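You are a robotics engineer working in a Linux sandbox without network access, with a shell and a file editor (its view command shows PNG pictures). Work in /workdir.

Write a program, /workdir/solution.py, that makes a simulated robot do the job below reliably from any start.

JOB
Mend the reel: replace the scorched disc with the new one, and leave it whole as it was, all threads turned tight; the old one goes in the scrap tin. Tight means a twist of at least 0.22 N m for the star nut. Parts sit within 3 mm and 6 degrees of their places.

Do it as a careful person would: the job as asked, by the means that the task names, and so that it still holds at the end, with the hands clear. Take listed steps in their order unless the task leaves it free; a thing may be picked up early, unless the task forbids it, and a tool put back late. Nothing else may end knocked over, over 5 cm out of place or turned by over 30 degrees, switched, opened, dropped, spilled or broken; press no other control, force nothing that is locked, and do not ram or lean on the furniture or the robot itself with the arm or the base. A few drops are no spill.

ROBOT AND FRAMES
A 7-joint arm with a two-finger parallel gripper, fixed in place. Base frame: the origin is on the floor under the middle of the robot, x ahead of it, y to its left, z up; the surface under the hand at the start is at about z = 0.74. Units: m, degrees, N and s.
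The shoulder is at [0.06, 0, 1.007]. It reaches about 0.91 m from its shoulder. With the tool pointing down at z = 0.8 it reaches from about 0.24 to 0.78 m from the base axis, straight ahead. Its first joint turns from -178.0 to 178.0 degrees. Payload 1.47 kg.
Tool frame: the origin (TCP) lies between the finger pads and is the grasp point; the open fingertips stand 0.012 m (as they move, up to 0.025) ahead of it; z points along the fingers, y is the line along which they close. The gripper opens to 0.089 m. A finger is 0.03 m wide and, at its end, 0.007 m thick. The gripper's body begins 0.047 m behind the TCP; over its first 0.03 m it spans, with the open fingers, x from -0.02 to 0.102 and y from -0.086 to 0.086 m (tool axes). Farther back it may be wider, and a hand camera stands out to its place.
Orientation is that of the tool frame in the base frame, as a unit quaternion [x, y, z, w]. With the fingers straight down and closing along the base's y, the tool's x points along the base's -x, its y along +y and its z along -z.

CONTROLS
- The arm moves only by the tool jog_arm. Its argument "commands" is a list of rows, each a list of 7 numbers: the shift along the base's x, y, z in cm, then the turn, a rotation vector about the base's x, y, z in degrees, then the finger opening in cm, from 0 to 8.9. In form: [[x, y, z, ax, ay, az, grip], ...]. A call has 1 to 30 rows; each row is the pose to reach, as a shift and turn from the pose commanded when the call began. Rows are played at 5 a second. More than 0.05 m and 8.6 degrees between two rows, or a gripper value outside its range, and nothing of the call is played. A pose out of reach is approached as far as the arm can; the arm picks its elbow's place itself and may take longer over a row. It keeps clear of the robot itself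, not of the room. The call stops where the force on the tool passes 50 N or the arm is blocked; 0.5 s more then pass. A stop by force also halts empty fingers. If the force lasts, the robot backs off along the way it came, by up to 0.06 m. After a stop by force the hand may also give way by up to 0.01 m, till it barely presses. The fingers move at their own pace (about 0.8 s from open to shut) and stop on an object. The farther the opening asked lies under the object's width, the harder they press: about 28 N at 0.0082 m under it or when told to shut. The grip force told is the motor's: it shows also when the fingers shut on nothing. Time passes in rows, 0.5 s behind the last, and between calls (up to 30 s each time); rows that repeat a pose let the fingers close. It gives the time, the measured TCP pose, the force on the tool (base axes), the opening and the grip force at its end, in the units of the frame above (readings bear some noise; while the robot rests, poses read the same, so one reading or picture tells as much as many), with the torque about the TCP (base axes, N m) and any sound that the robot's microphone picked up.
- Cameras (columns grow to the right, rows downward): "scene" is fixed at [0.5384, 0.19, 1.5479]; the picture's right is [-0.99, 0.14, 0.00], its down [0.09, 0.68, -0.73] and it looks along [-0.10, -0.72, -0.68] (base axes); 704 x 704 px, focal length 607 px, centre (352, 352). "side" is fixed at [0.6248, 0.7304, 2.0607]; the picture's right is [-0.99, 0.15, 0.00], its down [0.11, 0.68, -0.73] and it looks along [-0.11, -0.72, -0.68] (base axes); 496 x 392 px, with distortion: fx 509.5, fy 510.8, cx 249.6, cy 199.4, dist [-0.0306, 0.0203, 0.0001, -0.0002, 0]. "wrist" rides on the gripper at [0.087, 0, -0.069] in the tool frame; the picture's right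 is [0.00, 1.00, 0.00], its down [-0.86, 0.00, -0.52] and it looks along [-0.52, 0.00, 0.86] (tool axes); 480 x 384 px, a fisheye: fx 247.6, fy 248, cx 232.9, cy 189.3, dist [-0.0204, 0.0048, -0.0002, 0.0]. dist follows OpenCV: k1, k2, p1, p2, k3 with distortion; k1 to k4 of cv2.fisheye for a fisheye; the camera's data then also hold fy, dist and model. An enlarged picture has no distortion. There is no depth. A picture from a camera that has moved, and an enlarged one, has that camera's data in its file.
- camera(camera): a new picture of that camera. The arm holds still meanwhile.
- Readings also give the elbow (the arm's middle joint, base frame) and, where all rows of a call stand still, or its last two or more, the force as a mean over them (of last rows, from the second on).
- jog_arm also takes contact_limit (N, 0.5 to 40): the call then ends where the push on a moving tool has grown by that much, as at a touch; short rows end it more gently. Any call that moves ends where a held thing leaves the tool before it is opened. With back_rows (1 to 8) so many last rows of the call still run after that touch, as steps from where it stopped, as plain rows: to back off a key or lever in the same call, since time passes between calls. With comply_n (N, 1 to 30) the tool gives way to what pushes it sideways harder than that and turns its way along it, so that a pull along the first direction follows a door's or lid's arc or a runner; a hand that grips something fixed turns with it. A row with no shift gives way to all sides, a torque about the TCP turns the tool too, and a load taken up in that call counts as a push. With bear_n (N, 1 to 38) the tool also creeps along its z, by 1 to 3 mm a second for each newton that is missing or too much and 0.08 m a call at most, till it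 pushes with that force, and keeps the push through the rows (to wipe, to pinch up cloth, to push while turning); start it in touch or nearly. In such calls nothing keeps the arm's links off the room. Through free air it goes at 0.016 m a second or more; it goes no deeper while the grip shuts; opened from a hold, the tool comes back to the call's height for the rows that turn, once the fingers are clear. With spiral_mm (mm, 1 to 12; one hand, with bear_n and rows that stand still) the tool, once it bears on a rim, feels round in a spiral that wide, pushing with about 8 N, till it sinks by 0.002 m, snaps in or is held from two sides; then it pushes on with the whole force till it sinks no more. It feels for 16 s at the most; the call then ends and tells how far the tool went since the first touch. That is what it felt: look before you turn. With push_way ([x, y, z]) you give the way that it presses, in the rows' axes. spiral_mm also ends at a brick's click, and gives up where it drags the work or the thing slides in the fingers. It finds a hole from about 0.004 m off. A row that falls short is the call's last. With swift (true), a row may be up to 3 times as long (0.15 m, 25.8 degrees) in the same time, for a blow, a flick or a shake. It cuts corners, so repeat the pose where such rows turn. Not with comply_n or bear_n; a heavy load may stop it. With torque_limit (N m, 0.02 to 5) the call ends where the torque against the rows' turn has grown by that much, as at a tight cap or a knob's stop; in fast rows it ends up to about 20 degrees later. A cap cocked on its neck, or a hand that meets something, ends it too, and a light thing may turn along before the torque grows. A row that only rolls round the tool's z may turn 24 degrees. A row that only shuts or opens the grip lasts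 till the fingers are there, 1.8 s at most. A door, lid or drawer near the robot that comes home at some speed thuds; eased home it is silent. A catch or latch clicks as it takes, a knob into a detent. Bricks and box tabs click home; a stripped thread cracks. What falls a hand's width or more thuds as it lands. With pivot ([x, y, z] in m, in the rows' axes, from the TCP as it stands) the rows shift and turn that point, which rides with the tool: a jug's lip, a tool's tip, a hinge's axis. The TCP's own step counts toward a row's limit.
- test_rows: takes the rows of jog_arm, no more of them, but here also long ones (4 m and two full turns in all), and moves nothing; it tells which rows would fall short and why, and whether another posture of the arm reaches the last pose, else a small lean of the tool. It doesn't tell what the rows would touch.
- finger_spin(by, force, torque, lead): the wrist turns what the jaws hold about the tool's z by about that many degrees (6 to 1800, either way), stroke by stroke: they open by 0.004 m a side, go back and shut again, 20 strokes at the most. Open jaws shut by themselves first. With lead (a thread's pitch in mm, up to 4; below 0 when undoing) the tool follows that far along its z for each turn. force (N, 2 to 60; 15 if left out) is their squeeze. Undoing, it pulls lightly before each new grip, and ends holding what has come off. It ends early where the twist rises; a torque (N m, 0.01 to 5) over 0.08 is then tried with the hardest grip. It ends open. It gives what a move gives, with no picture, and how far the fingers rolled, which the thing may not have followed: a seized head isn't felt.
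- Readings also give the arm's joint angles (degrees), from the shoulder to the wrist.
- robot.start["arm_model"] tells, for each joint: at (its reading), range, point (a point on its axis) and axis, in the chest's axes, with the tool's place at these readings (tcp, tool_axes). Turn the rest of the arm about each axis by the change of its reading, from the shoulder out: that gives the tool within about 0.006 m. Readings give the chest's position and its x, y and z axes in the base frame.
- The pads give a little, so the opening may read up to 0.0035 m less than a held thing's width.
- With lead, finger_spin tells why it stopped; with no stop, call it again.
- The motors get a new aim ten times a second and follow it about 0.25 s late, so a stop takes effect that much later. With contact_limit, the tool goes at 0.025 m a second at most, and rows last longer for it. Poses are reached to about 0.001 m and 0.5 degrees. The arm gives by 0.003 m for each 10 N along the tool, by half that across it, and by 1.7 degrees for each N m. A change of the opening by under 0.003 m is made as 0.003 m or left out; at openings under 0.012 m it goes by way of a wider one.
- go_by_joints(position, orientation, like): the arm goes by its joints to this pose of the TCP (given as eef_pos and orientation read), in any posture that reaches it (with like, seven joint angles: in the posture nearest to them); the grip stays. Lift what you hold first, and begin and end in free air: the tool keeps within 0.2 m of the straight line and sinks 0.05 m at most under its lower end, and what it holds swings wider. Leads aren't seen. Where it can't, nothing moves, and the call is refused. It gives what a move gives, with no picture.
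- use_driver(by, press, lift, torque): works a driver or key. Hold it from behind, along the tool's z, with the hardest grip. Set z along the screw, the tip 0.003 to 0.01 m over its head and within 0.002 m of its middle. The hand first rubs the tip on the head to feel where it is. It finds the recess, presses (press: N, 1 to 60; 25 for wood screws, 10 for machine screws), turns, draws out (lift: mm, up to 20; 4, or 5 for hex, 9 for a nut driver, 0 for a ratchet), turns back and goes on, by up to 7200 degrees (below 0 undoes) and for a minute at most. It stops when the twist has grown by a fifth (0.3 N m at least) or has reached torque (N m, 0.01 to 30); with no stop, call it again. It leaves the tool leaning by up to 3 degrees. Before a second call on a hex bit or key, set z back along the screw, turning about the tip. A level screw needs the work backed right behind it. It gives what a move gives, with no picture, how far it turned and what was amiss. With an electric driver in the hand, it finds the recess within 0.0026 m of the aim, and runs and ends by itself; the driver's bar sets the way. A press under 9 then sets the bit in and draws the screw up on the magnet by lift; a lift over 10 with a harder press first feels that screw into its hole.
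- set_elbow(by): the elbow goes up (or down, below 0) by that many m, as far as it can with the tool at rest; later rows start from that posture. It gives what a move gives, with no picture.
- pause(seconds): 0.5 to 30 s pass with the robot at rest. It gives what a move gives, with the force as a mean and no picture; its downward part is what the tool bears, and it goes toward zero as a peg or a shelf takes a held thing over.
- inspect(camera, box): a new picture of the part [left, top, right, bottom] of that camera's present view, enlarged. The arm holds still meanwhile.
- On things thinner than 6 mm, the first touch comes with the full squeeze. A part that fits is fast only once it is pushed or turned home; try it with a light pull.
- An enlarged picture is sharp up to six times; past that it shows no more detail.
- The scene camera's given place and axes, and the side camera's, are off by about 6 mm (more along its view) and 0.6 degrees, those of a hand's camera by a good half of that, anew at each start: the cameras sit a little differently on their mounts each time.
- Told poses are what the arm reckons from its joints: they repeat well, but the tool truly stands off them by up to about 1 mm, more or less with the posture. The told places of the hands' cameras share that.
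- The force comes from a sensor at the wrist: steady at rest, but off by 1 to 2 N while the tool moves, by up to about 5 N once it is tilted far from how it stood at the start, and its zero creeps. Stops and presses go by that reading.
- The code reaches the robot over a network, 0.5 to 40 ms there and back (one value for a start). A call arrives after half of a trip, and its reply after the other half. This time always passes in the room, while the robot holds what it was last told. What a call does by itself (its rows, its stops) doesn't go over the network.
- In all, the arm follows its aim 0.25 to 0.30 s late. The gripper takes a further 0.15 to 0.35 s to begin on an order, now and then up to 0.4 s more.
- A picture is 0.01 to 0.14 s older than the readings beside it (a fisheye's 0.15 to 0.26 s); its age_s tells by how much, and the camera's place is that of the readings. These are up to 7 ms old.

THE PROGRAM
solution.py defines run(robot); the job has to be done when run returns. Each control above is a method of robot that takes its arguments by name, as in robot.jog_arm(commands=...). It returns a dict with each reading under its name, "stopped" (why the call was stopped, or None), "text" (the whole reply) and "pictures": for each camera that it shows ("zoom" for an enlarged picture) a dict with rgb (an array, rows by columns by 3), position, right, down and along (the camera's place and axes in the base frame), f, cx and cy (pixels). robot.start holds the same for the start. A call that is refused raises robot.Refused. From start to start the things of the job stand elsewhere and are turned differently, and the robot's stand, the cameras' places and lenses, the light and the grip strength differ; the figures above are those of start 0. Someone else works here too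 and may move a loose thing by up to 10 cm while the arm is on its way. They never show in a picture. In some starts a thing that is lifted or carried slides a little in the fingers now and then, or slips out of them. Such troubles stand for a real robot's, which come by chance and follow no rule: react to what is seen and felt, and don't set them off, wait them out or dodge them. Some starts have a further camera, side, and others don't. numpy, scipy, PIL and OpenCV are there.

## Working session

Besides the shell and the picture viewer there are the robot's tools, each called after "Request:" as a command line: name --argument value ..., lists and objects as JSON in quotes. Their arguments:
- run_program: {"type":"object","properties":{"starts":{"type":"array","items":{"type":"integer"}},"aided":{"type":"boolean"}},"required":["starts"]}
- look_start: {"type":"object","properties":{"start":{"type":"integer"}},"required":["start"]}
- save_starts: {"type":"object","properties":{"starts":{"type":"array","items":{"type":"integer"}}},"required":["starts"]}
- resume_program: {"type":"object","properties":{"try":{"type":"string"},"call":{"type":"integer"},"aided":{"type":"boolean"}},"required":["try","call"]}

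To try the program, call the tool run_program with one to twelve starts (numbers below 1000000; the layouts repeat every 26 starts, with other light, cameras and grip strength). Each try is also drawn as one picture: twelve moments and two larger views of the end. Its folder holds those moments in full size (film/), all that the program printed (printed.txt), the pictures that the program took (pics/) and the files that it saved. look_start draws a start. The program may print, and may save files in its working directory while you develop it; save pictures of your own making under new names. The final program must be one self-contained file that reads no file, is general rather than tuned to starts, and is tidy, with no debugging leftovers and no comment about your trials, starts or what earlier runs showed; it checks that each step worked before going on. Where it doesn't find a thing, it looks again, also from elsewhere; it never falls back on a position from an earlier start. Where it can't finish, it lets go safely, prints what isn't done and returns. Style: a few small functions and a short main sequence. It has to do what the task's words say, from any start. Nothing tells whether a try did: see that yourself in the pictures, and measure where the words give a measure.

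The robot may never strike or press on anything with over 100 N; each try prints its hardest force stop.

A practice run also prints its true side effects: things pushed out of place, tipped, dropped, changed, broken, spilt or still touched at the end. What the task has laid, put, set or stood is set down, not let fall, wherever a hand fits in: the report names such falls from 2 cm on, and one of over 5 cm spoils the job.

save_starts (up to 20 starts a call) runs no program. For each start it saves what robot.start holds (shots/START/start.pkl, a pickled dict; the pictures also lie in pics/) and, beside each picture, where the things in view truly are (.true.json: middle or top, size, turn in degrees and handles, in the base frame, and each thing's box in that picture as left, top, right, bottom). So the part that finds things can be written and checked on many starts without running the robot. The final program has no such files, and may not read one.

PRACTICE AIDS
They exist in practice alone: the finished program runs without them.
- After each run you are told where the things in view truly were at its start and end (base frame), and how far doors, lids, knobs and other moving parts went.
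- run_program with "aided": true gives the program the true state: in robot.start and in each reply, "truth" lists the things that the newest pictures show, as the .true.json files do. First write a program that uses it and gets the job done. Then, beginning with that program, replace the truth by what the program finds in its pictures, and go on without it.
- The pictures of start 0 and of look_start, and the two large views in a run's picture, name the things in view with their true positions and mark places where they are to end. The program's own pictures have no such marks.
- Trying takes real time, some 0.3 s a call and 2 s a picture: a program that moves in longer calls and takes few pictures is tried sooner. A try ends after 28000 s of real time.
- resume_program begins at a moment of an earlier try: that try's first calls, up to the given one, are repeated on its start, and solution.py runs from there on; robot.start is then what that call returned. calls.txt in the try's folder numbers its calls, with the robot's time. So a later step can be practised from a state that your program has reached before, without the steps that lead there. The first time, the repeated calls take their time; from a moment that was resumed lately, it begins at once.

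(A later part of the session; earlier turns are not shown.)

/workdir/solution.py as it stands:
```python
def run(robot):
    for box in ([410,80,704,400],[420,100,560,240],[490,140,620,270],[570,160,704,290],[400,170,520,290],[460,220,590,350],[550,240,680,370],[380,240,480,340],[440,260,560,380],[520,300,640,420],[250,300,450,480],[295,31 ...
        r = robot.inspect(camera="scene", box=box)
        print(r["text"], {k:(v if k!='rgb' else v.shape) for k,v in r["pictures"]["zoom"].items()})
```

Request:
run_program --starts '[2]'

```text
start 2: the program ran to its end; ended at 0 s after 13 calls; force stops 0; side effects: none; picture: runs/003_start2/film.png
truly, at the start (base frame, m): new disc middle [0.777, 0.052, 0.745], turned -147.0 degrees; reel spool middle [0.66, 0.2, 0.802], turned -90.0 degrees; thrust collar middle [0.66, 0.2, 0.823], turned -90.0 degrees; spring pack middle [0.66, 0.2, 0.834], turned -90.0 degrees; star nut middle [0.66, 0.2, 0.849], turned -90.0 degrees; scrap top [0.662, -0.096, 0.744], turned -85.0 degrees
truly, at the end (base frame, m): new disc middle [0.777, 0.052, 0.745], turned -147.0 degrees; reel spool middle [0.66, 0.2, 0.802], turned -90.0 degrees; thrust collar middle [0.66, 0.2, 0.823], turned -90.0 degrees; spring pack middle [0.66, 0.2, 0.834], turned -90.0 degrees; star nut middle [0.66, 0.2, 0.849], turned -90.0 degrees; scrap top [0.662, -0.096, 0.744], turned -85.0 degrees
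67.7, 'age_s': 0.116, 'rgb': (704, 704, 3)}
5.42 times; it has an f, cx and cy of its own {'position': array([ 0.2433, -0.4982,  1.4612]), 'right': array([ 0.8463, -0.5328,  0.    ]), 'down': array([-0.3315, -0.5266, -0.7828]), 'along': array([ 0.4171,  0.6625, -0.6222]), 'f': 4790.1, 'cx': -584.9, 'cy': 714.8, 'age_s': 0.099, 'rgb': (704, 704, 3)}
5.42 times; it has an f, cx and cy of its own {'position': array([ 0.2433, -0.4982,  1.4612]), 'right': array([ 0.8463, -0.5328,  0.    ]), 'down': array([-0.3315, -0.5266, -0.7828]), 'along': array([ 0.4171,  0.6625, -0.6222]), 'f': 4790.1, 'cx': -1072.2, 'cy': 606.5, 'age_s': 0.096, 'rgb': (704, 704, 3)}
7.04 times; it has an f, cx and cy of its own {'position': array([ 0.2433, -0.4982,  1.4612]), 'right': array([ 0.8463, -0.5328,  0.    ]), 'down': array([-0.3315, -0.5266, -0.7828]), 'along': array([ 0.4171,  0.6625, -0.6222]), 'f': 6227.1, 'cx': -197.1, 'cy': 788.5, 'age_s': 0.102, 'rgb': (704, 704, 3)}
5.87 times; it has an f, cx and cy of its own {'position': array([ 0.2433, -0.4982,  1.4612]), 'right': array([ 0.8463, -0.5328,  0.    ]), 'down': array([-0.3315, -0.5266, -0.7828]), 'along': array([ 0.4171,  0.6625, -0.6222]), 'f': 5189.3, 'cx': -516.3, 'cy': 539.7, 'age_s': 0.099, 'rgb': (704, 704, 3)}
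5.87 times; it has an f, cx and cy of its own {'position': array([ 0.2433, -0.4982,  1.4612]), 'right': array([ 0.8463, -0.5328,  0.    ]), 'down': array([-0.3315, -0.5266, -0.7828]), 'along': array([ 0.4171,  0.6625, -0.6222]), 'f': 5189.3, 'cx': -985.6, 'cy': 305.1, 'age_s': 0.105, 'rgb': (704, 704, 3)}
3.52 times; it has an f, cx and cy of its own {'position': array([ 0.2433, -0.4982,  1.4612]), 'right': array([ 0.8463, -0.5328,  0.    ]), 'down': array([-0.3315, -0.5266, -0.7828]), 'along': array([ 0.4171,  0.6625, -0.6222]), 'f': 3113.6, 'cx': 359.0, 'cy': 218.2, 'age_s': 0.122, 'rgb': (704, 704, 3)}
7.04 times; it has an f, cx and cy of its own {'position': array([ 0.2433, -0.4982,  1.4612]), 'right': array([ 0.8463, -0.5328,  0.    ]), 'down': array([-0.3315, -0.5266, -0.7828]), 'along': array([ 0.4171,  0.6625, -0.6222]), 'f': 6227.1, 'cx': 401.3, 'cy': 260.5, 'age_s': 0.119, 'rgb': (704, 704, 3)}
8.80 times; it has an f, cx and cy of its own {'position': array([ 0.2433, -0.4982,  1.4612]), 'right': array([ 0.8463, -0.5328,  0.    ]), 'down': array([-0.3315, -0.5266, -0.7828]), 'along': array([ 0.4171,  0.6625, -0.6222]), 'f': 7783.9, 'cx': -862.4, 'cy': -466.4, 'age_s': 0.125, 'rgb': (704, 704, 3)}
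```

```bash
cd /workdir; ls runs/003_start2 runs/003_start2/pics; cat runs/003_start2/calls.txt; cat > mont.py <<'EOF'
import sys,cv2,numpy as np
def mont(files,out,cols=3,size=600):
    ims=[]
    for f in files:
        im=cv2.imread(f) if isinstance(f,str) else f
        s=size/max(im.shape[:2]); im=cv2.resize(im,None,fx=s,fy=s,interpolation=cv2.INTER_CUBIC if s>1 else cv2.INTER_AREA)
        if isinstance(f,str): cv2.putText(im,f.split('/')[-1][:24],(3,14),0,0.5,(0,255,0),1)
        ims.append(im)
    H=max(i.shape[0] for i in ims);W=max(i.shape[1] for i in ims)
    rows=(len(ims)+cols-1)//cols
    o=np.zeros((rows*H,cols*W,3),np.uint8)
    for k,i in enumerate(ims): o[k//cols*H:k//cols*H+i.shape[0],k%cols*W:k%cols*W+i.shape[1]]=i
    cv2.imwrite(out,o)
if __name__=='__main__':
    mont(sys.argv[4:],sys.argv[1],int(sys.argv[2]),int(sys.argv[3]))
EOF
python3 mont.py pics/a.png 3 600 $(ls runs/003_start2/pics/*zoom*.png | sed -n 2,10p); python3 mont.py pics/b.png 2 700 $(ls runs/003_start2/pics/*zoom*.png | sed -n '1p;11,13p')
```

```text
runs/003_start2:
calls.txt
film
film.png
pics
printed.txt
solution.py

runs/003_start2/pics:
000_scene.json
000_scene.png
000_side.json
000_side.png
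000_wrist.json
000_wrist.png
001_zoom.json
001_zoom.png
002_zoom.json
002_zoom.png
003_zoom.json
003_zoom.png
004_zoom.json
004_zoom.png
005_zoom.json
005_zoom.png
006_zoom.json
006_zoom.png
007_zoom.json
007_zoom.png
008_zoom.json
008_zoom.png
009_zoom.json
009_zoom.png
010_zoom.json
010_zoom.png
011_zoom.json
011_zoom.png
012_zoom.json
012_zoom.png
013_zoom.json
013_zoom.png
1 0.1 s inspect
2 0.1 s inspect
3 0.1 s inspect
4 0.1 s inspect
5 0.2 s inspect
6 0.2 s inspect
7 0.3 s inspect
8 0.3 s inspect
9 0.3 s inspect
10 0.4 s inspect
11 0.4 s inspect
12 0.5 s inspect
13 0.5 s inspect
```

View /workdir/pics/a.png

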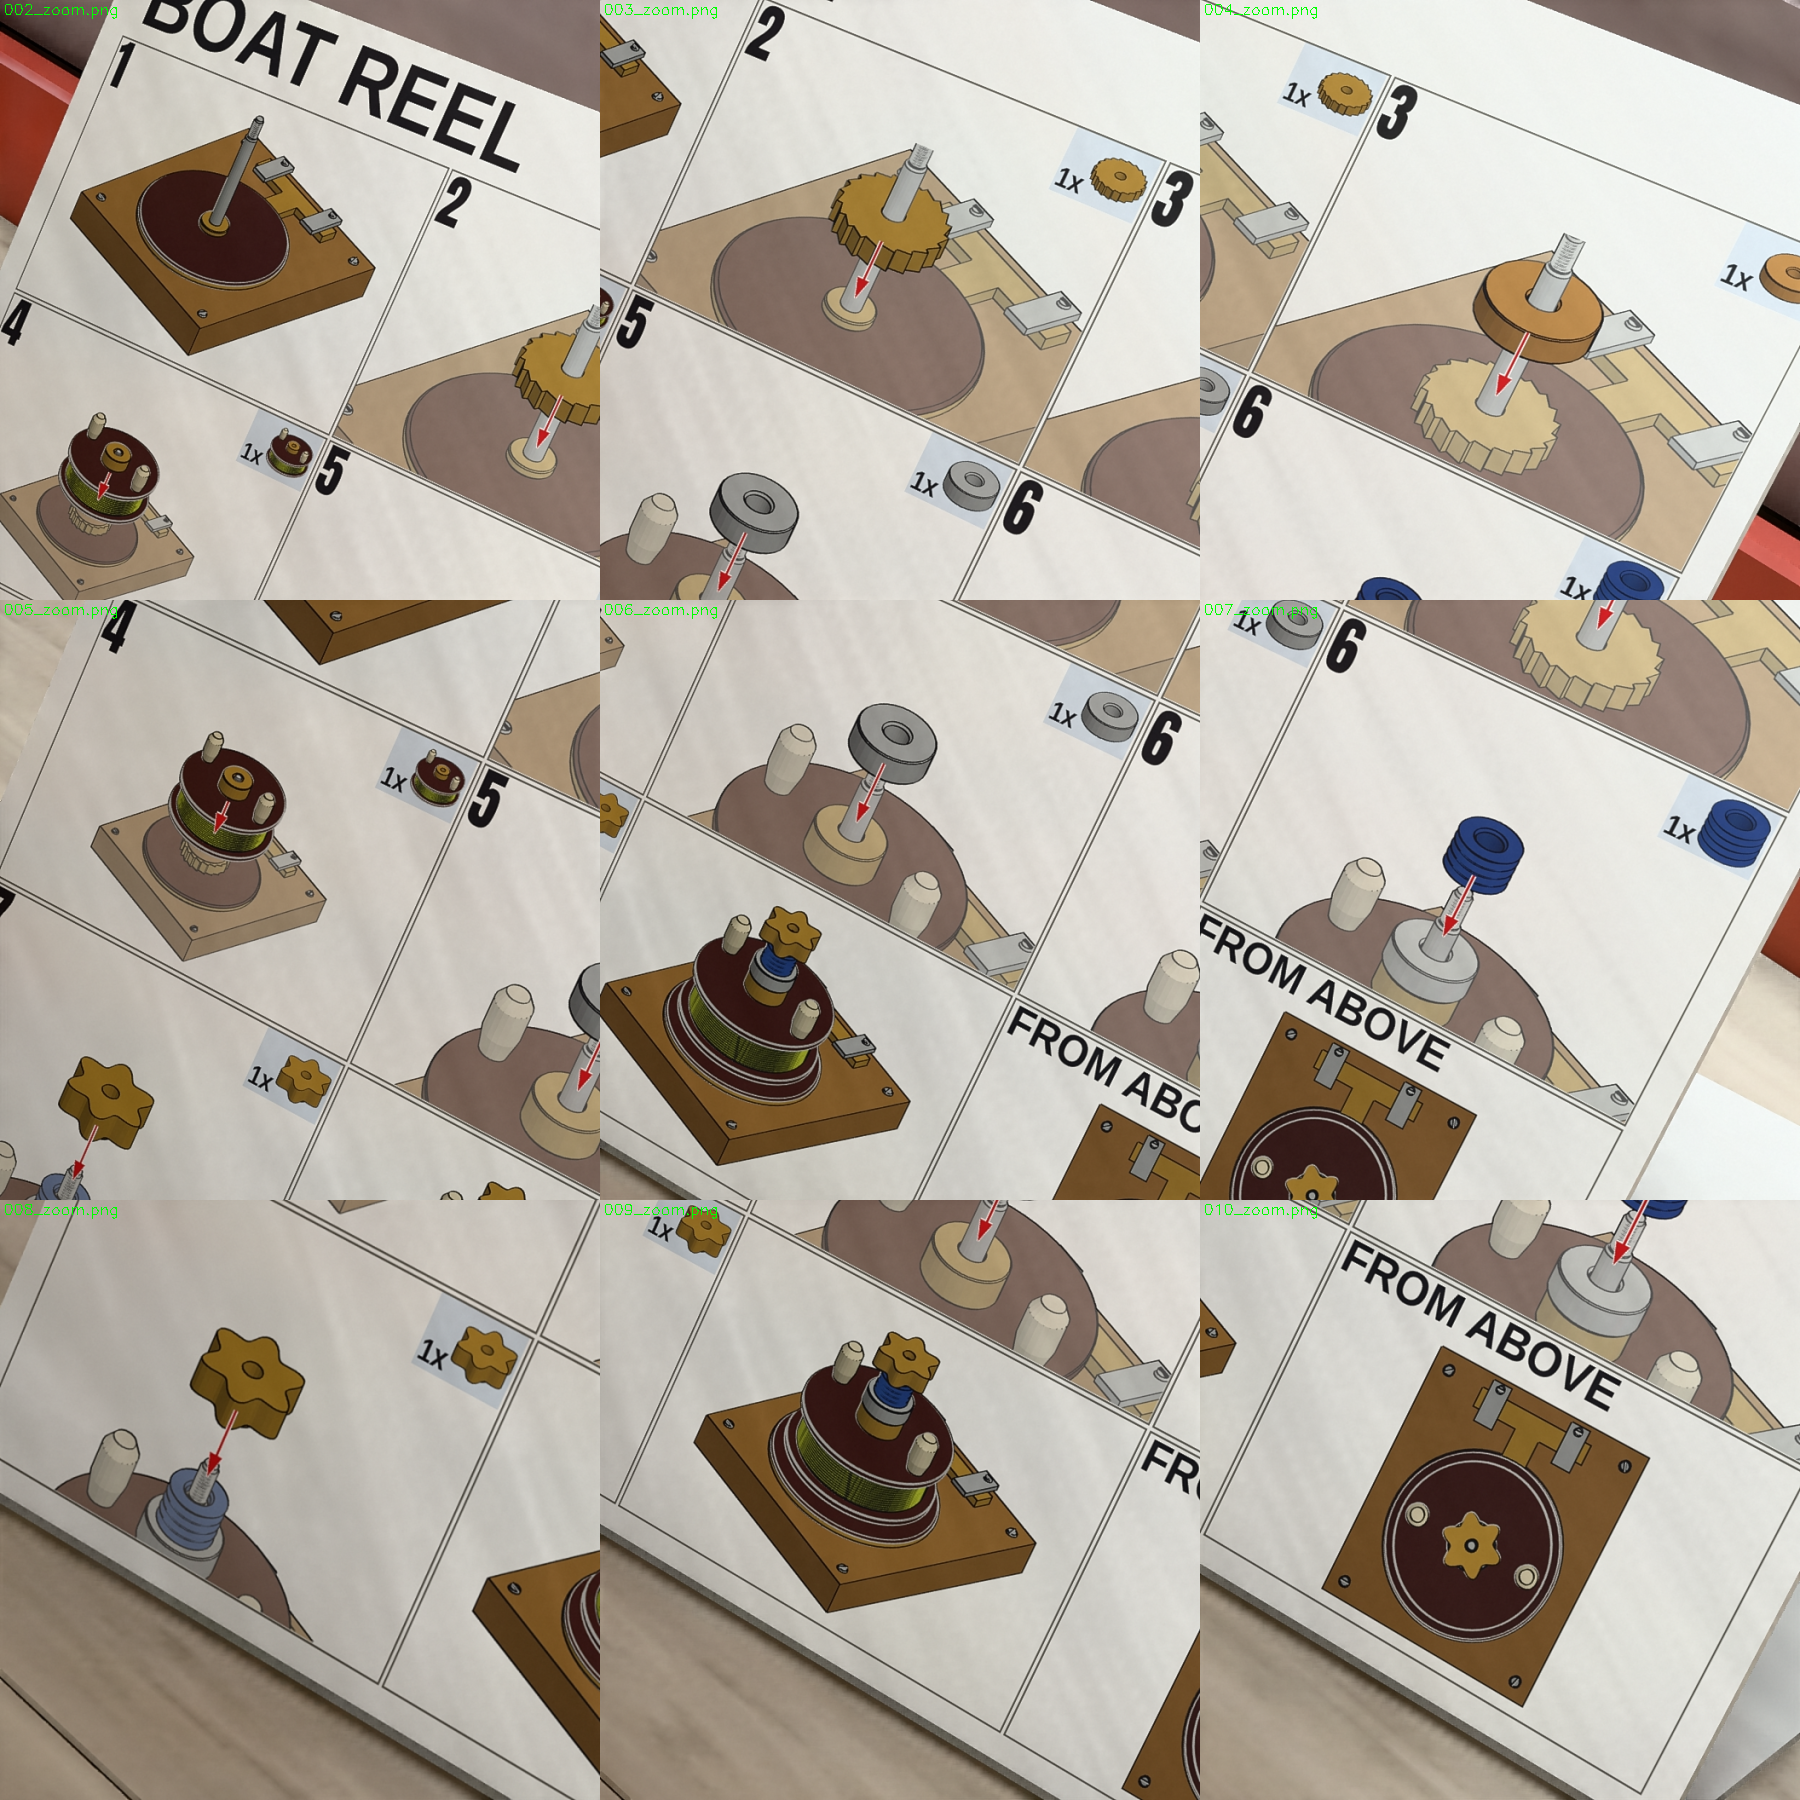

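View /workdir/pics/b.png

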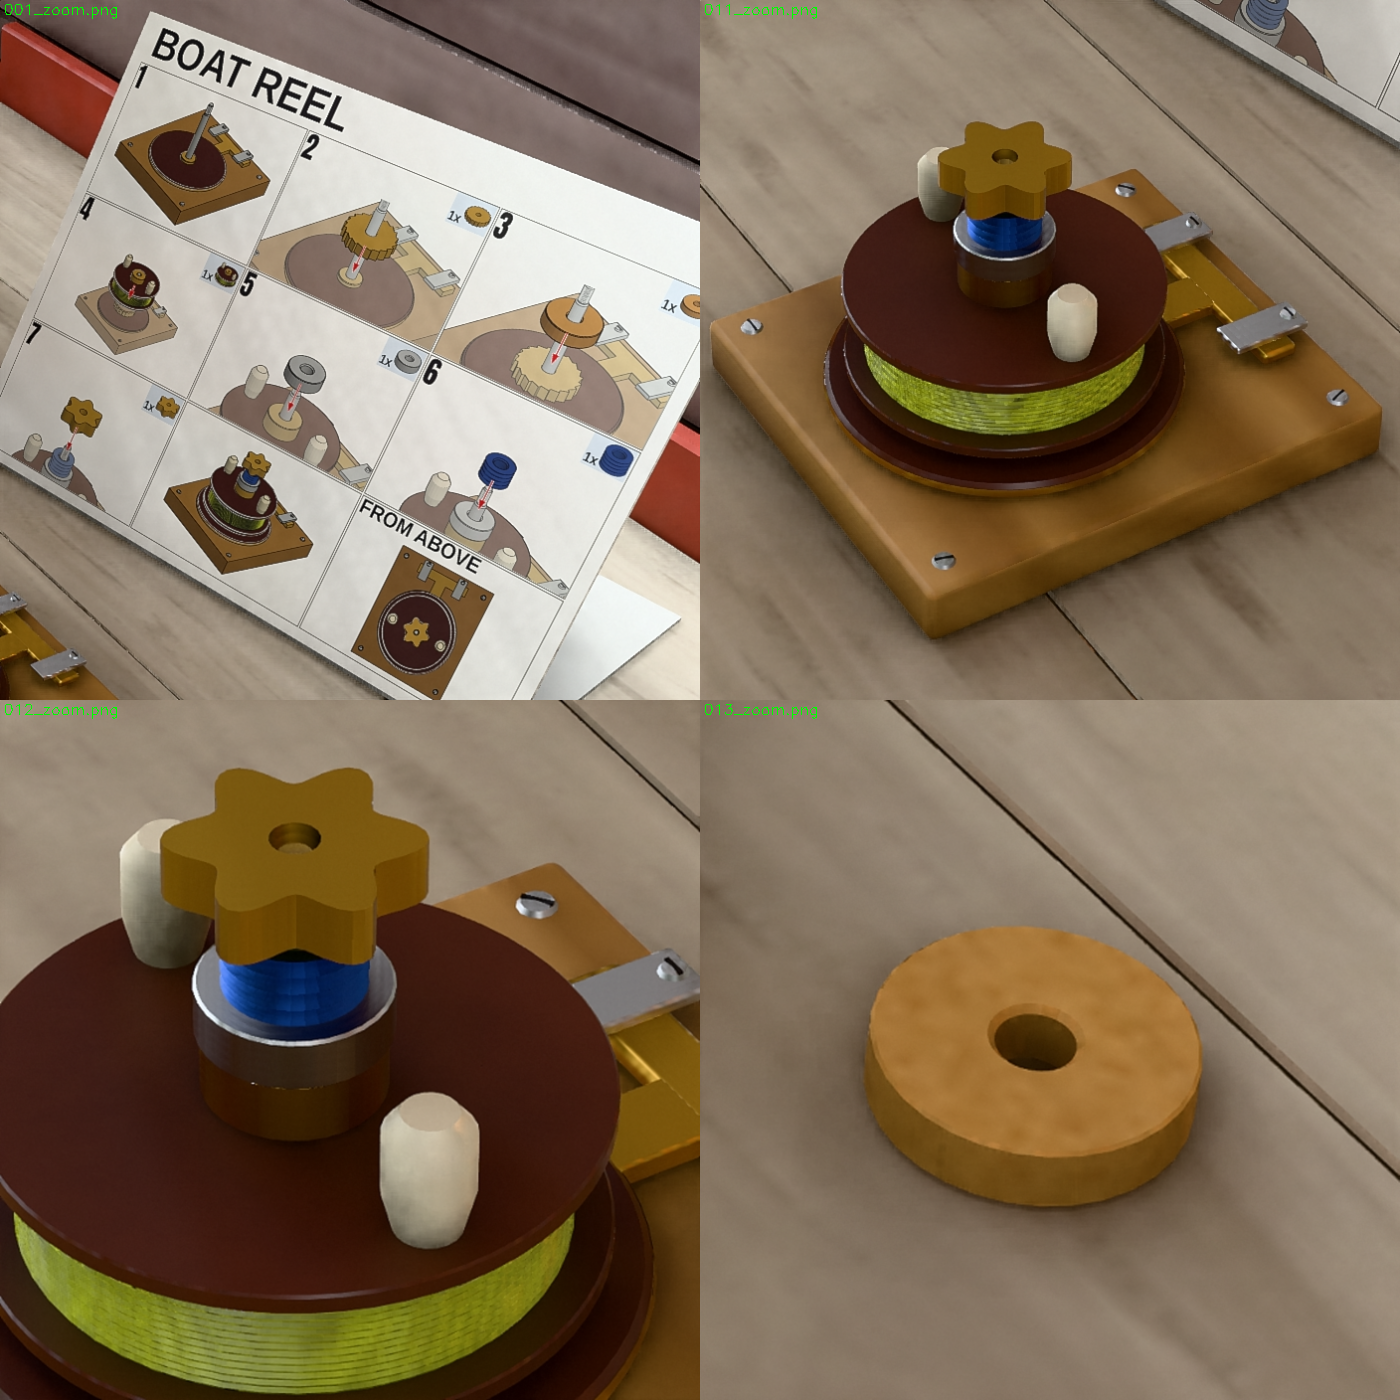

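```bash
cd /workdir; mkdir -p dev; cat > dev/base.py <<'EOF'
import numpy as np, cv2, pickle
from scipy.spatial.transform import Rotation as Rot

def down(yaw):
    """tool pointing down with its x axis at this heading (deg)"""
    return Rot.from_euler('z', yaw - 180, degrees=True) * Rot.from_quat([0, 1, 0, 0])

class Arm:
    def __init__(s, robot):
        s.robot = robot; s.r = robot.start; s.grip = s.r['opening']; s.n = 0; s.log=[]
    @property
    def p(s): return np.array(s.r['eef_pos'])
    @property
    def R(s): return Rot.from_quat(s.r['orientation'])
    def call(s, name, **k):
        r = getattr(s.robot, name)(**k); s.n += 1
        if 'eef_pos' in r: s.r = r
        if name not in ('inspect', 'camera'):
            print(s.n, name, {a: b for a, b in k.items() if a != 'commands'}, '|', ' ; '.join(l for l in r['text'].split('\n') if not l.startswith(('chest', 'elbow'))), list(r.get('pictures', {})))
        return r
    def move(s, p=None, R=None, grip=None, step=0.04, hold=0, **k):
        if grip is not None: s.grip = grip
        d = np.zeros(3) if p is None else np.array(p) - s.p
        w = np.zeros(3) if R is None else (R * s.R.inv()).as_rotvec(degrees=True)
        n = int(max(1, np.ceil(np.linalg.norm(d) / step), np.ceil(np.linalg.norm(w) / 8)))
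        rows = [[*(100 * d * i / n), *(w * i / n), 100 * min(s.grip,0.089)] for i in range(1, n + 1)]
        rows += [rows[-1]] * hold
        return s.call('jog_arm', commands=[[float(x) for x in r] for r in rows], **k)
    def by(s, d, **k): return s.move(s.p + np.array(d), **k)
    def shot(s, cam='wrist', box=None):
        r = s.call('camera', camera=cam) if box is None else s.call('inspect', camera=cam, box=box)
        pic = r['pictures'][cam if box is None else 'zoom']
        s.log.append(dict(pic=pic, p=s.p, q=s.R.as_quat(), n=s.n, opening=s.r['opening'], truth=r.get('truth')))
        return pic
    def save(s): pickle.dump(s.log, open('log.pkl', 'wb'))
EOF
cat > dev/e1.py <<'EOF'
def run(robot):
    a = Arm(robot)
    print(robot.start['truth'])
    c = np.array([0.66, 0.2])
    R = down(-90)
    a.call('go_by_joints', position=[0.55, 0.15, 1.0], orientation=list(R.as_quat()), like=[20, 20, 0, 90, 0, 70, 110])
    a.move([*c, 0.92], R); a.move([*c, 0.92], R)
    a.shot(); a.shot(box=[150,130,330,310])
    a.move([*c, 0.88], R); a.shot(); a.shot(box=[140,170,330,360])
    a.move([*c, 0.92], R)
    a.move([0.5, 0.1, 0.92], R)
    for g in (0.089, 0.06, 0.044, 0.025, 0.0):
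        a.move([0.5, 0.1, 0.775], R, grip=g, hold=3)
        a.shot()
        a.by([0, 0, -0.03], step=0.002, contact_limit=3)
        a.call('pause', seconds=0.5)
        a.by([0, 0, 0.02])
    a.save()
EOF
cat dev/base.py dev/e1.py > solution.py
```

```text
(no output)
```

Request:
run_program --starts '[2]' --aided true

```text
start 2: the program ran to its end; ended at 42 s after 35 calls; force stops 0; side effects: none; picture: runs/004_start2/film.png
truly, at the start (base frame, m): new disc middle [0.777, 0.052, 0.745], turned -147.0 degrees; reel spool middle [0.66, 0.2, 0.802], turned -90.0 degrees; thrust collar middle [0.66, 0.2, 0.823], turned -90.0 degrees; spring pack middle [0.66, 0.2, 0.834], turned -90.0 degrees; star nut middle [0.66, 0.2, 0.849], turned -90.0 degrees; scrap top [0.662, -0.096, 0.744], turned -85.0 degrees
truly, at the end (base frame, m): new disc middle [0.777, 0.052, 0.745], turned -147.0 degrees; reel spool middle [0.66, 0.2, 0.802], turned -90.0 degrees; thrust collar middle [0.66, 0.2, 0.823], turned -90.0 degrees; spring pack middle [0.66, 0.2, 0.834], turned -90.0 degrees; star nut middle [0.66, 0.2, 0.849], turned -90.0 degrees; scrap top [0.662, -0.096, 0.744], turned -85.0 degrees; scrap tin middle [0.662, -0.096, 0.751], turned -85.0 degrees
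706, -0.001, 0.0] ; ft_force: [-0.1, 0.0, 0.8] ; torque: [-0.08, -0.01, 0.0] ; opening: 0.0248 ; grasp_force: 0.1 ; joint angles: [16.5, 17.6, -3.7, 132.5, 2.3, 30.1, 100.9] ; joints allow a turn about the tool's z of: [110.0, -320.0] ; stopped in row 7: the force on the tool changed by as much as was asked; the commanded pose now lies on the row's line, as far along as the tool got []
29 pause {'seconds': 0.5} | t: 36.2 ; eef_pos: [0.5013, 0.1001, 0.7659] ; orientation: [0.708, -0.706, -0.001, 0.001] ; ft_force: [0.0, 0.2, 0.4] ; mean force: [-0.02, 0.1, 0.58] ; torque: [-0.06, 0.0, 0.0] ; opening: 0.0248 ; grasp_force: 0.2 ; joint angles: [16.6, 17.6, -3.6, 132.5, 2.3, 30.1, 100.9] []
30 jog_arm {} | t: 36.9 ; eef_pos: [0.5001, 0.0999, 0.7854] ; orientation: [-0.705, 0.709, 0.001, 0.001] ; ft_force: [-0.4, 0.3, -0.1] ; torque: [-0.05, -0.06, 0.0] ; opening: 0.0248 ; grasp_force: 0.1 ; joint angles: [16.8, 14.5, -4.0, 132.6, 1.9, 32.9, 101.7] ; joints allow a turn about the tool's z of: [80.0, -320.0] []
31 jog_arm {} | t: 38.3 ; eef_pos: [0.5005, 0.1001, 0.775] ; orientation: [0.708, -0.706, -0.001, -0.001] ; ft_force: [-0.4, 0.0, 0.5] ; mean force: [-0.32, 0.03, 0.34] ; torque: [-0.01, -0.06, 0.0] ; opening: 0.0 ; grasp_force: 23.0 ; joint angles: [16.7, 16.0, -3.8, 132.7, 2.1, 31.3, 101.0] ; joints allow a turn about the tool's z of: [110.0, -320.0] []
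33 jog_arm {'contact_limit': 3} | t: 40.4 ; eef_pos: [0.5007, 0.1003, 0.7649] ; orientation: [0.708, -0.706, -0.001, -0.001] ; ft_force: [-0.4, 0.0, 0.3] ; torque: [-0.01, -0.04, 0.0] ; opening: 0.0 ; grasp_force: 23.4 ; joint angles: [16.7, 17.6, -3.8, 132.6, 2.4, 29.8, 100.9] ; joints allow a turn about the tool's z of: [110.0, -320.0] ; stopped in row 8: the force on the tool changed by as much as was asked; the commanded pose now lies on the row's line, as far along as the tool got []
34 pause {'seconds': 0.5} | t: 41.4 ; eef_pos: [0.5007, 0.1003, 0.765] ; orientation: [0.708, -0.706, -0.001, -0.001] ; ft_force: [-0.2, 0.1, 0.0] ; mean force: [-0.15, 0.04, 0.07] ; torque: [0.0, -0.05, 0.0] ; opening: 0.0 ; grasp_force: 22.5 ; joint angles: [16.7, 17.6, -3.7, 132.7, 2.4, 29.7, 100.8] []
35 jog_arm {} | t: 42.2 ; eef_pos: [0.4999, 0.1, 0.7844] ; orientation: [0.708, -0.706, 0.0, -0.001] ; ft_force: [-0.2, -0.1, 0.1] ; torque: [0.02, -0.03, -0.01] ; opening: 0.0 ; grasp_force: 22.7 ; joint angles: [16.9, 14.6, -4.0, 132.7, 2.0, 32.7, 101.2] ; joints allow a turn about the tool's z of: [80.0, -320.0] []
```

```bash
cd /workdir; R=runs/004_start2; ls $R $R/pics; cut -c1-620 $R/printed.txt | head -32; python3 mont.py pics/a.png 3 600 $(ls $R/pics/*.png | sed -n 4,12p)
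```

```text
runs/004_start2:
calls.txt
film
film.png
log.pkl
pics
printed.txt
solution.py

runs/004_start2/pics:
000_scene.json
000_scene.png
000_side.json
000_side.png
000_wrist.json
000_wrist.png
005_wrist.json
005_wrist.png
006_zoom.json
006_zoom.png
009_wrist.json
009_wrist.png
010_zoom.json
010_zoom.png
015_wrist.json
015_wrist.png
021_wrist.json
021_wrist.png
027_wrist.json
027_wrist.png
033_wrist.json
033_wrist.png
039_wrist.json
039_wrist.png
[{'name': 'new disc', 'centre': [0.777, 0.052, 0.745], 'size': [0.044, 0.044, 0.01], 'yaw': -147.0, 'tilt': 0, 'foot_top_z': [0.74, 0.75]}, {'name': 'reel spool', 'centre': [0.66, 0.2, 0.802], 'size': [0.11, 0.11, 0.056], 'yaw': -90.0, 'tilt': 0, 'foot_top_z': [0.774, 0.83]}, {'name': 'thrust collar', 'centre': [0.66, 0.2, 0.823], 'size': [0.034, 0.032, 0.01], 'yaw': -90.0, 'tilt': 0, 'foot_top_z': [0.818, 0.828]}, {'name': 'spring pack', 'centre': [0.66, 0.2, 0.834], 'size': [0.025, 0.024, 0.014], 'yaw': -90.0, 'tilt': 0, 'foot_top_z': [0.828, 0.841]}, {'name': 'star nut', 'centre': [0.66, 0.2, 0.849], 'size': [
1 go_by_joints {'position': [0.55, 0.15, 1.0], 'orientation': [np.float64(0.7071067811865476), np.float64(-0.7071067811865475), np.float64(0.0), np.float64(0.0)], 'like': [20, 20, 0, 90, 0, 70, 110]} | t: 5.3 ; eef_pos: [0.5501, 0.1497, 0.9998] ; orientation: [0.707, -0.707, 0.0, -0.001] ; ft_force: [-0.3, 0.6, 0.2] ; torque: [-0.08, -0.03, -0.01] ; opening: 0.0887 ; grasp_force: 0.1 ; joint angles: [21.6, 7.0, -4.9, 103.1, 0.7, 69.8, 106.5] []
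2 jog_arm {} | t: 7.4 ; eef_pos: [0.6607, 0.1998, 0.9211] ; orientation: [0.708, -0.706, 0.0, -0.001] ; ft_force: [0.0, 0.0, 0.4] ; torque: [0.0, 0.0, -0.01] ; opening: 0.0887 ; grasp_force: 0.1 ; joint angles: [21.2, 34.5, -4.0, 76.7, 2.6, 68.8, 106.9] ; joints allow a turn about the tool's z of: [70.0, -300.0] []
3 jog_arm {} | t: 9.0 ; eef_pos: [0.6588, 0.2005, 0.9187] ; orientation: [0.708, -0.707, 0.001, 0.003] ; ft_force: [-0.3, 0.3, 0.2] ; torque: [-0.04, -0.05, 0.0] ; opening: 0.0887 ; grasp_force: 0.1 ; joint angles: [21.5, 34.7, -4.1, 76.7, 2.3, 69.0, 107.2] ; joints allow a turn about the tool's z of: [70.0, -300.0] []
6 jog_arm {} | t: 10.6 ; eef_pos: [0.6601, 0.2003, 0.8814] ; orientation: [-0.705, 0.71, 0.0, 0.001] ; ft_force: [-0.1, -0.1, -0.3] ; torque: [0.02, -0.01, 0.0] ; opening: 0.0887 ; grasp_force: 0.0 ; joint angles: [19.6, 36.2, -1.6, 80.4, 1.2, 63.3, 108.2] ; joints allow a turn about the tool's z of: [80.0, -310.0] []
9 jog_arm {} | t: 11.4 ; eef_pos: [0.6603, 0.2, 0.919] ; orientation: [0.708, -0.706, -0.001, -0.001] ; ft_force: [-0.5, -0.4, -0.4] ; torque: [0.06, -0.07, -0.02] ; opening: 0.0887 ; grasp_force: 0.0 ; joint angles: [19.6, 34.6, -1.6, 76.8, 1.1, 68.6, 107.7] ; joints allow a turn about the tool's z of: [70.0, -300.0] []
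10 jog_arm {} | t: 13.7 ; eef_pos: [0.5003, 0.1002, 0.92] ; orientation: [0.708, -0.706, 0.0, -0.001] ; ft_force: [-0.4, -0.2, 0.3] ; torque: [0.03, -0.06, -0.01] ; opening: 0.0887 ; grasp_force: 0.1 ; joint angles: [16.8, -0.4, -4.0, 125.5, 0.1, 54.8, 102.6] ; joints allow a turn about the tool's z of: [70.0, -270.0] []
11 jog_arm {} | t: 15.7 ; eef_pos: [0.5003, 0.0995, 0.7756] ; orientation: [-0.705, 0.709, -0.002, -0.001] ; ft_force: [-0.6, 0.0, 0.4] ; mean force: [-0.23, 0.25, 0.05] ; torque: [0.0, -0.08, -0.01] ; opening: 0.0887 ; grasp_force: 0.0 ; joint angles: [16.5, 16.0, -3.6, 132.7, 1.5, 31.4, 102.1] ; joints allow a turn about the tool's z of: [110.0, -320.0] []
13 jog_arm {'contact_limit': 3} | t: 19.2 ; eef_pos: [0.5003, 0.1, 0.7529] ; orientation: [-0.705, 0.709, -0.002, -0.001] ; ft_force: [-0.5, 0.0, 0.9] ; torque: [0.01, -0.06, 0.0] ; opening: 0.0887 ; grasp_force: 0.1 ; joint angles: [16.4, 19.4, -3.4, 132.8, 2.0, 27.9, 101.8] ; joints allow a turn about the tool's z of: [110.0, -320.0] ; stopped in row 15: the force on the tool changed by as much as was asked; the commanded pose now lies on the row's line, as far along as the tool got []
14 pause {'seconds': 0.5} | t: 20.2 ; eef_pos: [0.5004, 0.0999, 0.7529] ; orientation: [-0.705, 0.709, -0.002, -0.001] ; ft_force: [-0.5, 0.1, 0.8] ; mean force: [-0.52, 0.1, 0.82] ; torque: [-0.01, -0.05, 0.01] ; opening: 0.0887 ; grasp_force: 0.0 ; joint angles: [16.4, 19.4, -3.4, 132.7, 2.0, 27.9, 101.8] []
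15 jog_arm {} | t: 20.9 ; eef_pos: [0.4995, 0.0997, 0.7722] ; orientation: [-0.705, 0.709, -0.001, -0.001] ; ft_force: [-0.3, 0.2, 0.2] ; torque: [-0.02, -0.02, 0.0] ; opening: 0.0887 ; grasp_force: 0.1 ; joint angles: [16.7, 16.3, -3.7, 132.9, 1.6, 30.8, 102.1] ; joints allow a turn about the tool's z of: [110.0, -320.0] []
16 jog_arm {} | t: 22.3 ; eef_pos: [0.5011, 0.1004, 0.7758] ; orientation: [0.708, -0.706, -0.001, 0.001] ; ft_force: [-0.1, -0.1, 0.1] ; mean force: [-0.21, -0.07, 0.19] ; torque: [0.02, -0.01, -0.01] ; opening: 0.06 ; grasp_force: 0.1 ; joint angles: [16.4, 16.1, -3.5, 132.3, 2.0, 31.9, 101.2] ; joints allow a turn about the tool's z of: [110.0, -320.0] []
18 jog_arm {'contact_limit': 3} | t: 24.8 ; eef_pos: [0.501, 0.1003, 0.7618] ; orientation: [0.708, -0.706, -0.001, 0.001] ; ft_force: [-1.1, 0.0, 1.1] ; torque: [0.0, -0.1, 0.0] ; opening: 0.06 ; grasp_force: 0.0 ; joint angles: [16.3, 18.2, -3.4, 132.4, 2.3, 29.6, 101.0] ; joints allow a turn about the tool's z of: [110.0, -320.0] ; stopped in row 9: the force on the tool changed by as much as was asked; the commanded pose now lies on the row's line, as far along as the tool got []
19 pause {'seconds': 0.5} | t: 25.8 ; eef_pos: [0.5012, 0.1003, 0.7618] ; orientation: [0.708, -0.706, -0.001, 0.001] ; ft_force: [-0.7, -0.1, 0.7] ; mean force: [-0.82, -0.03, 0.76] ; torque: [0.01, -0.08, 0.0] ; opening: 0.06 ; grasp_force: 0.1 ; joint angles: [16.3, 18.2, -3.4, 132.4, 2.3, 29.7, 101.0] []
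20 jog_arm {} | t: 26.6 ; eef_pos: [0.5002, 0.0999, 0.7811] ; orientation: [0.708, -0.706, -0.001, 0.001] ; ft_force: [-0.3, 0.1, 0.0] ; torque: [-0.02, -0.03, -0.01] ; opening: 0.06 ; grasp_force: 0.0 ; joint angles: [16.5, 15.2, -3.7, 132.4, 1.9, 32.6, 101.3] ; joints allow a turn about the tool's z of: [80.0, -320.0] []
21 jog_arm {} | t: 27.9 ; eef_pos: [0.5005, 0.1003, 0.7755] ; orientation: [0.708, -0.706, -0.001, 0.001] ; ft_force: [0.0, -0.1, 0.4] ; mean force: [0.04, -0.14, 0.41] ; torque: [0.01, 0.0, -0.01] ; opening: 0.044 ; grasp_force: 0.0 ; joint angles: [16.5, 16.1, -3.6, 132.4, 2.0, 31.7, 101.2] ; joints allow a turn about the tool's z of: [110.0, -320.0] []
23 jog_arm {'contact_limit': 3} | t: 30.0 ; eef_pos: [0.5007, 0.1003, 0.7644] ; orientation: [0.708, -0.706, -0.001, 0.001] ; ft_force: [-0.7, 0.3, 0.8] ; torque: [-0.04, -0.06, 0.0] ; opening: 0.044 ; grasp_force: 0.1 ; joint angles: [16.5, 17.8, -3.5, 132.4, 2.3, 30.0, 101.0] ; joints allow a turn about the tool's z of: [110.0, -320.0] ; stopped in row 8: the force on the tool changed by as much as was asked; the commanded pose now lies on the row's line, as far along as the tool got []
24 pause {'seconds': 0.5} | t: 31.0 ; eef_pos: [0.5009, 0.1003, 0.7644] ; orientation: [0.708, -0.706, -0.001, 0.001] ; ft_force: [-0.5, 0.3, 0.5] ; mean force: [-0.56, 0.24, 0.57] ; torque: [-0.06, -0.06, 0.0] ; opening: 0.044 ; grasp_force: 0.0 ; joint angles: [16.5, 17.8, -3.5, 132.4, 2.3, 30.0, 101.0] []
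25 jog_arm {} | t: 31.8 ; eef_pos: [0.5, 0.1002, 0.784] ; orientation: [0.708, -0.706, -0.001, 0.001] ; ft_force: [-0.4, 0.4, 0.2] ; torque: [-0.06, -0.04, -0.02] ; opening: 0.044 ; grasp_force: 0.1 ; joint angles: [16.7, 14.8, -3.8, 132.4, 1.9, 33.0, 101.3] ; joints allow a turn about the tool's z of: [80.0, -320.0] []
26 jog_arm {} | t: 33.2 ; eef_pos: [0.5007, 0.1001, 0.7754] ; orientation: [0.708, -0.706, -0.001, 0.001] ; ft_force: [-0.2, -0.5, 0.2] ; mean force: [-0.1, -0.36, 0.02] ; torque: [0.06, -0.03, 0.0] ; opening: 0.0248 ; grasp_force: 0.1 ; joint angles: [16.6, 16.1, -3.7, 132.4, 2.1, 31.7, 101.1] ; joints allow a turn about the tool's z of: [110.0, -320.0] []
28 jog_arm {'contact_limit': 3} | t: 35.1 ; eef_pos: [0.5013, 0.0999, 0.7659] ; orientation: [0.708, -0.706, -0.001, 0.0] ; ft_force: [-0.1, 0.0, 0.8] ; torque: [-0.08, -0.01, 0.0] ; opening: 0.0248 ; grasp_force: 0.1 ; joint angles: [16.5, 17.6, -3.7, 132.5, 2.3, 30.1, 100.9] ; joints allow a turn about the tool's z of: [110.0, -320.0] ; stopped in row 7: the force on the tool changed by as much as was asked; the commanded pose now lies on the row's line, as far along as the tool got []
29 pause {'seconds': 0.5} | t: 36.2 ; eef_pos: [0.5013, 0.1001, 0.7659] ; orientation: [0.708, -0.706, -0.001, 0.001] ; ft_force: [0.0, 0.2, 0.4] ; mean force: [-0.02, 0.1, 0.58] ; torque: [-0.06, 0.0, 0.0] ; opening: 0.0248 ; grasp_force: 0.2 ; joint angles: [16.6, 17.6, -3.6, 132.5, 2.3, 30.1, 100.9] []
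30 jog_arm {} | t: 36.9 ; eef_pos: [0.5001, 0.0999, 0.7854] ; orientation: [-0.705, 0.709, 0.001, 0.001] ; ft_force: [-0.4, 0.3, -0.1] ; torque: [-0.05, -0.06, 0.0] ; opening: 0.0248 ; grasp_force: 0.1 ; joint angles: [16.8, 14.5, -4.0, 132.6, 1.9, 32.9, 101.7] ; joints allow a turn about the tool's z of: [80.0, -320.0] []
31 jog_arm {} | t: 38.3 ; eef_pos: [0.5005, 0.1001, 0.775] ; orientation: [0.708, -0.706, -0.001, -0.001] ; ft_force: [-0.4, 0.0, 0.5] ; mean force: [-0.32, 0.03, 0.34] ; torque: [-0.01, -0.06, 0.0] ; opening: 0.0 ; grasp_force: 23.0 ; joint angles: [16.7, 16.0, -3.8, 132.7, 2.1, 31.3, 101.0] ; joints allow a turn about the tool's z of: [110.0, -320.0] []
33 jog_arm {'contact_limit': 3} | t: 40.4 ; eef_pos: [0.5007, 0.1003, 0.7649] ; orientation: [0.708, -0.706, -0.001, -0.001] ; ft_force: [-0.4, 0.0, 0.3] ; torque: [-0.01, -0.04, 0.0] ; opening: 0.0 ; grasp_force: 23.4 ; joint angles: [16.7, 17.6, -3.8, 132.6, 2.4, 29.8, 100.9] ; joints allow a turn about the tool's z of: [110.0, -320.0] ; stopped in row 8: the force on the tool changed by as much as was asked; the commanded pose now lies on the row's line, as far along as the tool got []
34 pause {'seconds': 0.5} | t: 41.4 ; eef_pos: [0.5007, 0.1003, 0.765] ; orientation: [0.708, -0.706, -0.001, -0.001] ; ft_force: [-0.2, 0.1, 0.0] ; mean force: [-0.15, 0.04, 0.07] ; torque: [0.0, -0.05, 0.0] ; opening: 0.0 ; grasp_force: 22.5 ; joint angles: [16.7, 17.6, -3.7, 132.7, 2.4, 29.7, 100.8] []
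35 jog_arm {} | t: 42.2 ; eef_pos: [0.4999, 0.1, 0.7844] ; orientation: [0.708, -0.706, 0.0, -0.001] ; ft_force: [-0.2, -0.1, 0.1] ; torque: [0.02, -0.03, -0.01] ; opening: 0.0 ; grasp_force: 22.7 ; joint angles: [16.9, 14.6, -4.0, 132.7, 2.0, 32.7, 101.2] ; joints allow a turn about the tool's z of: [80.0, -320.0] []
```

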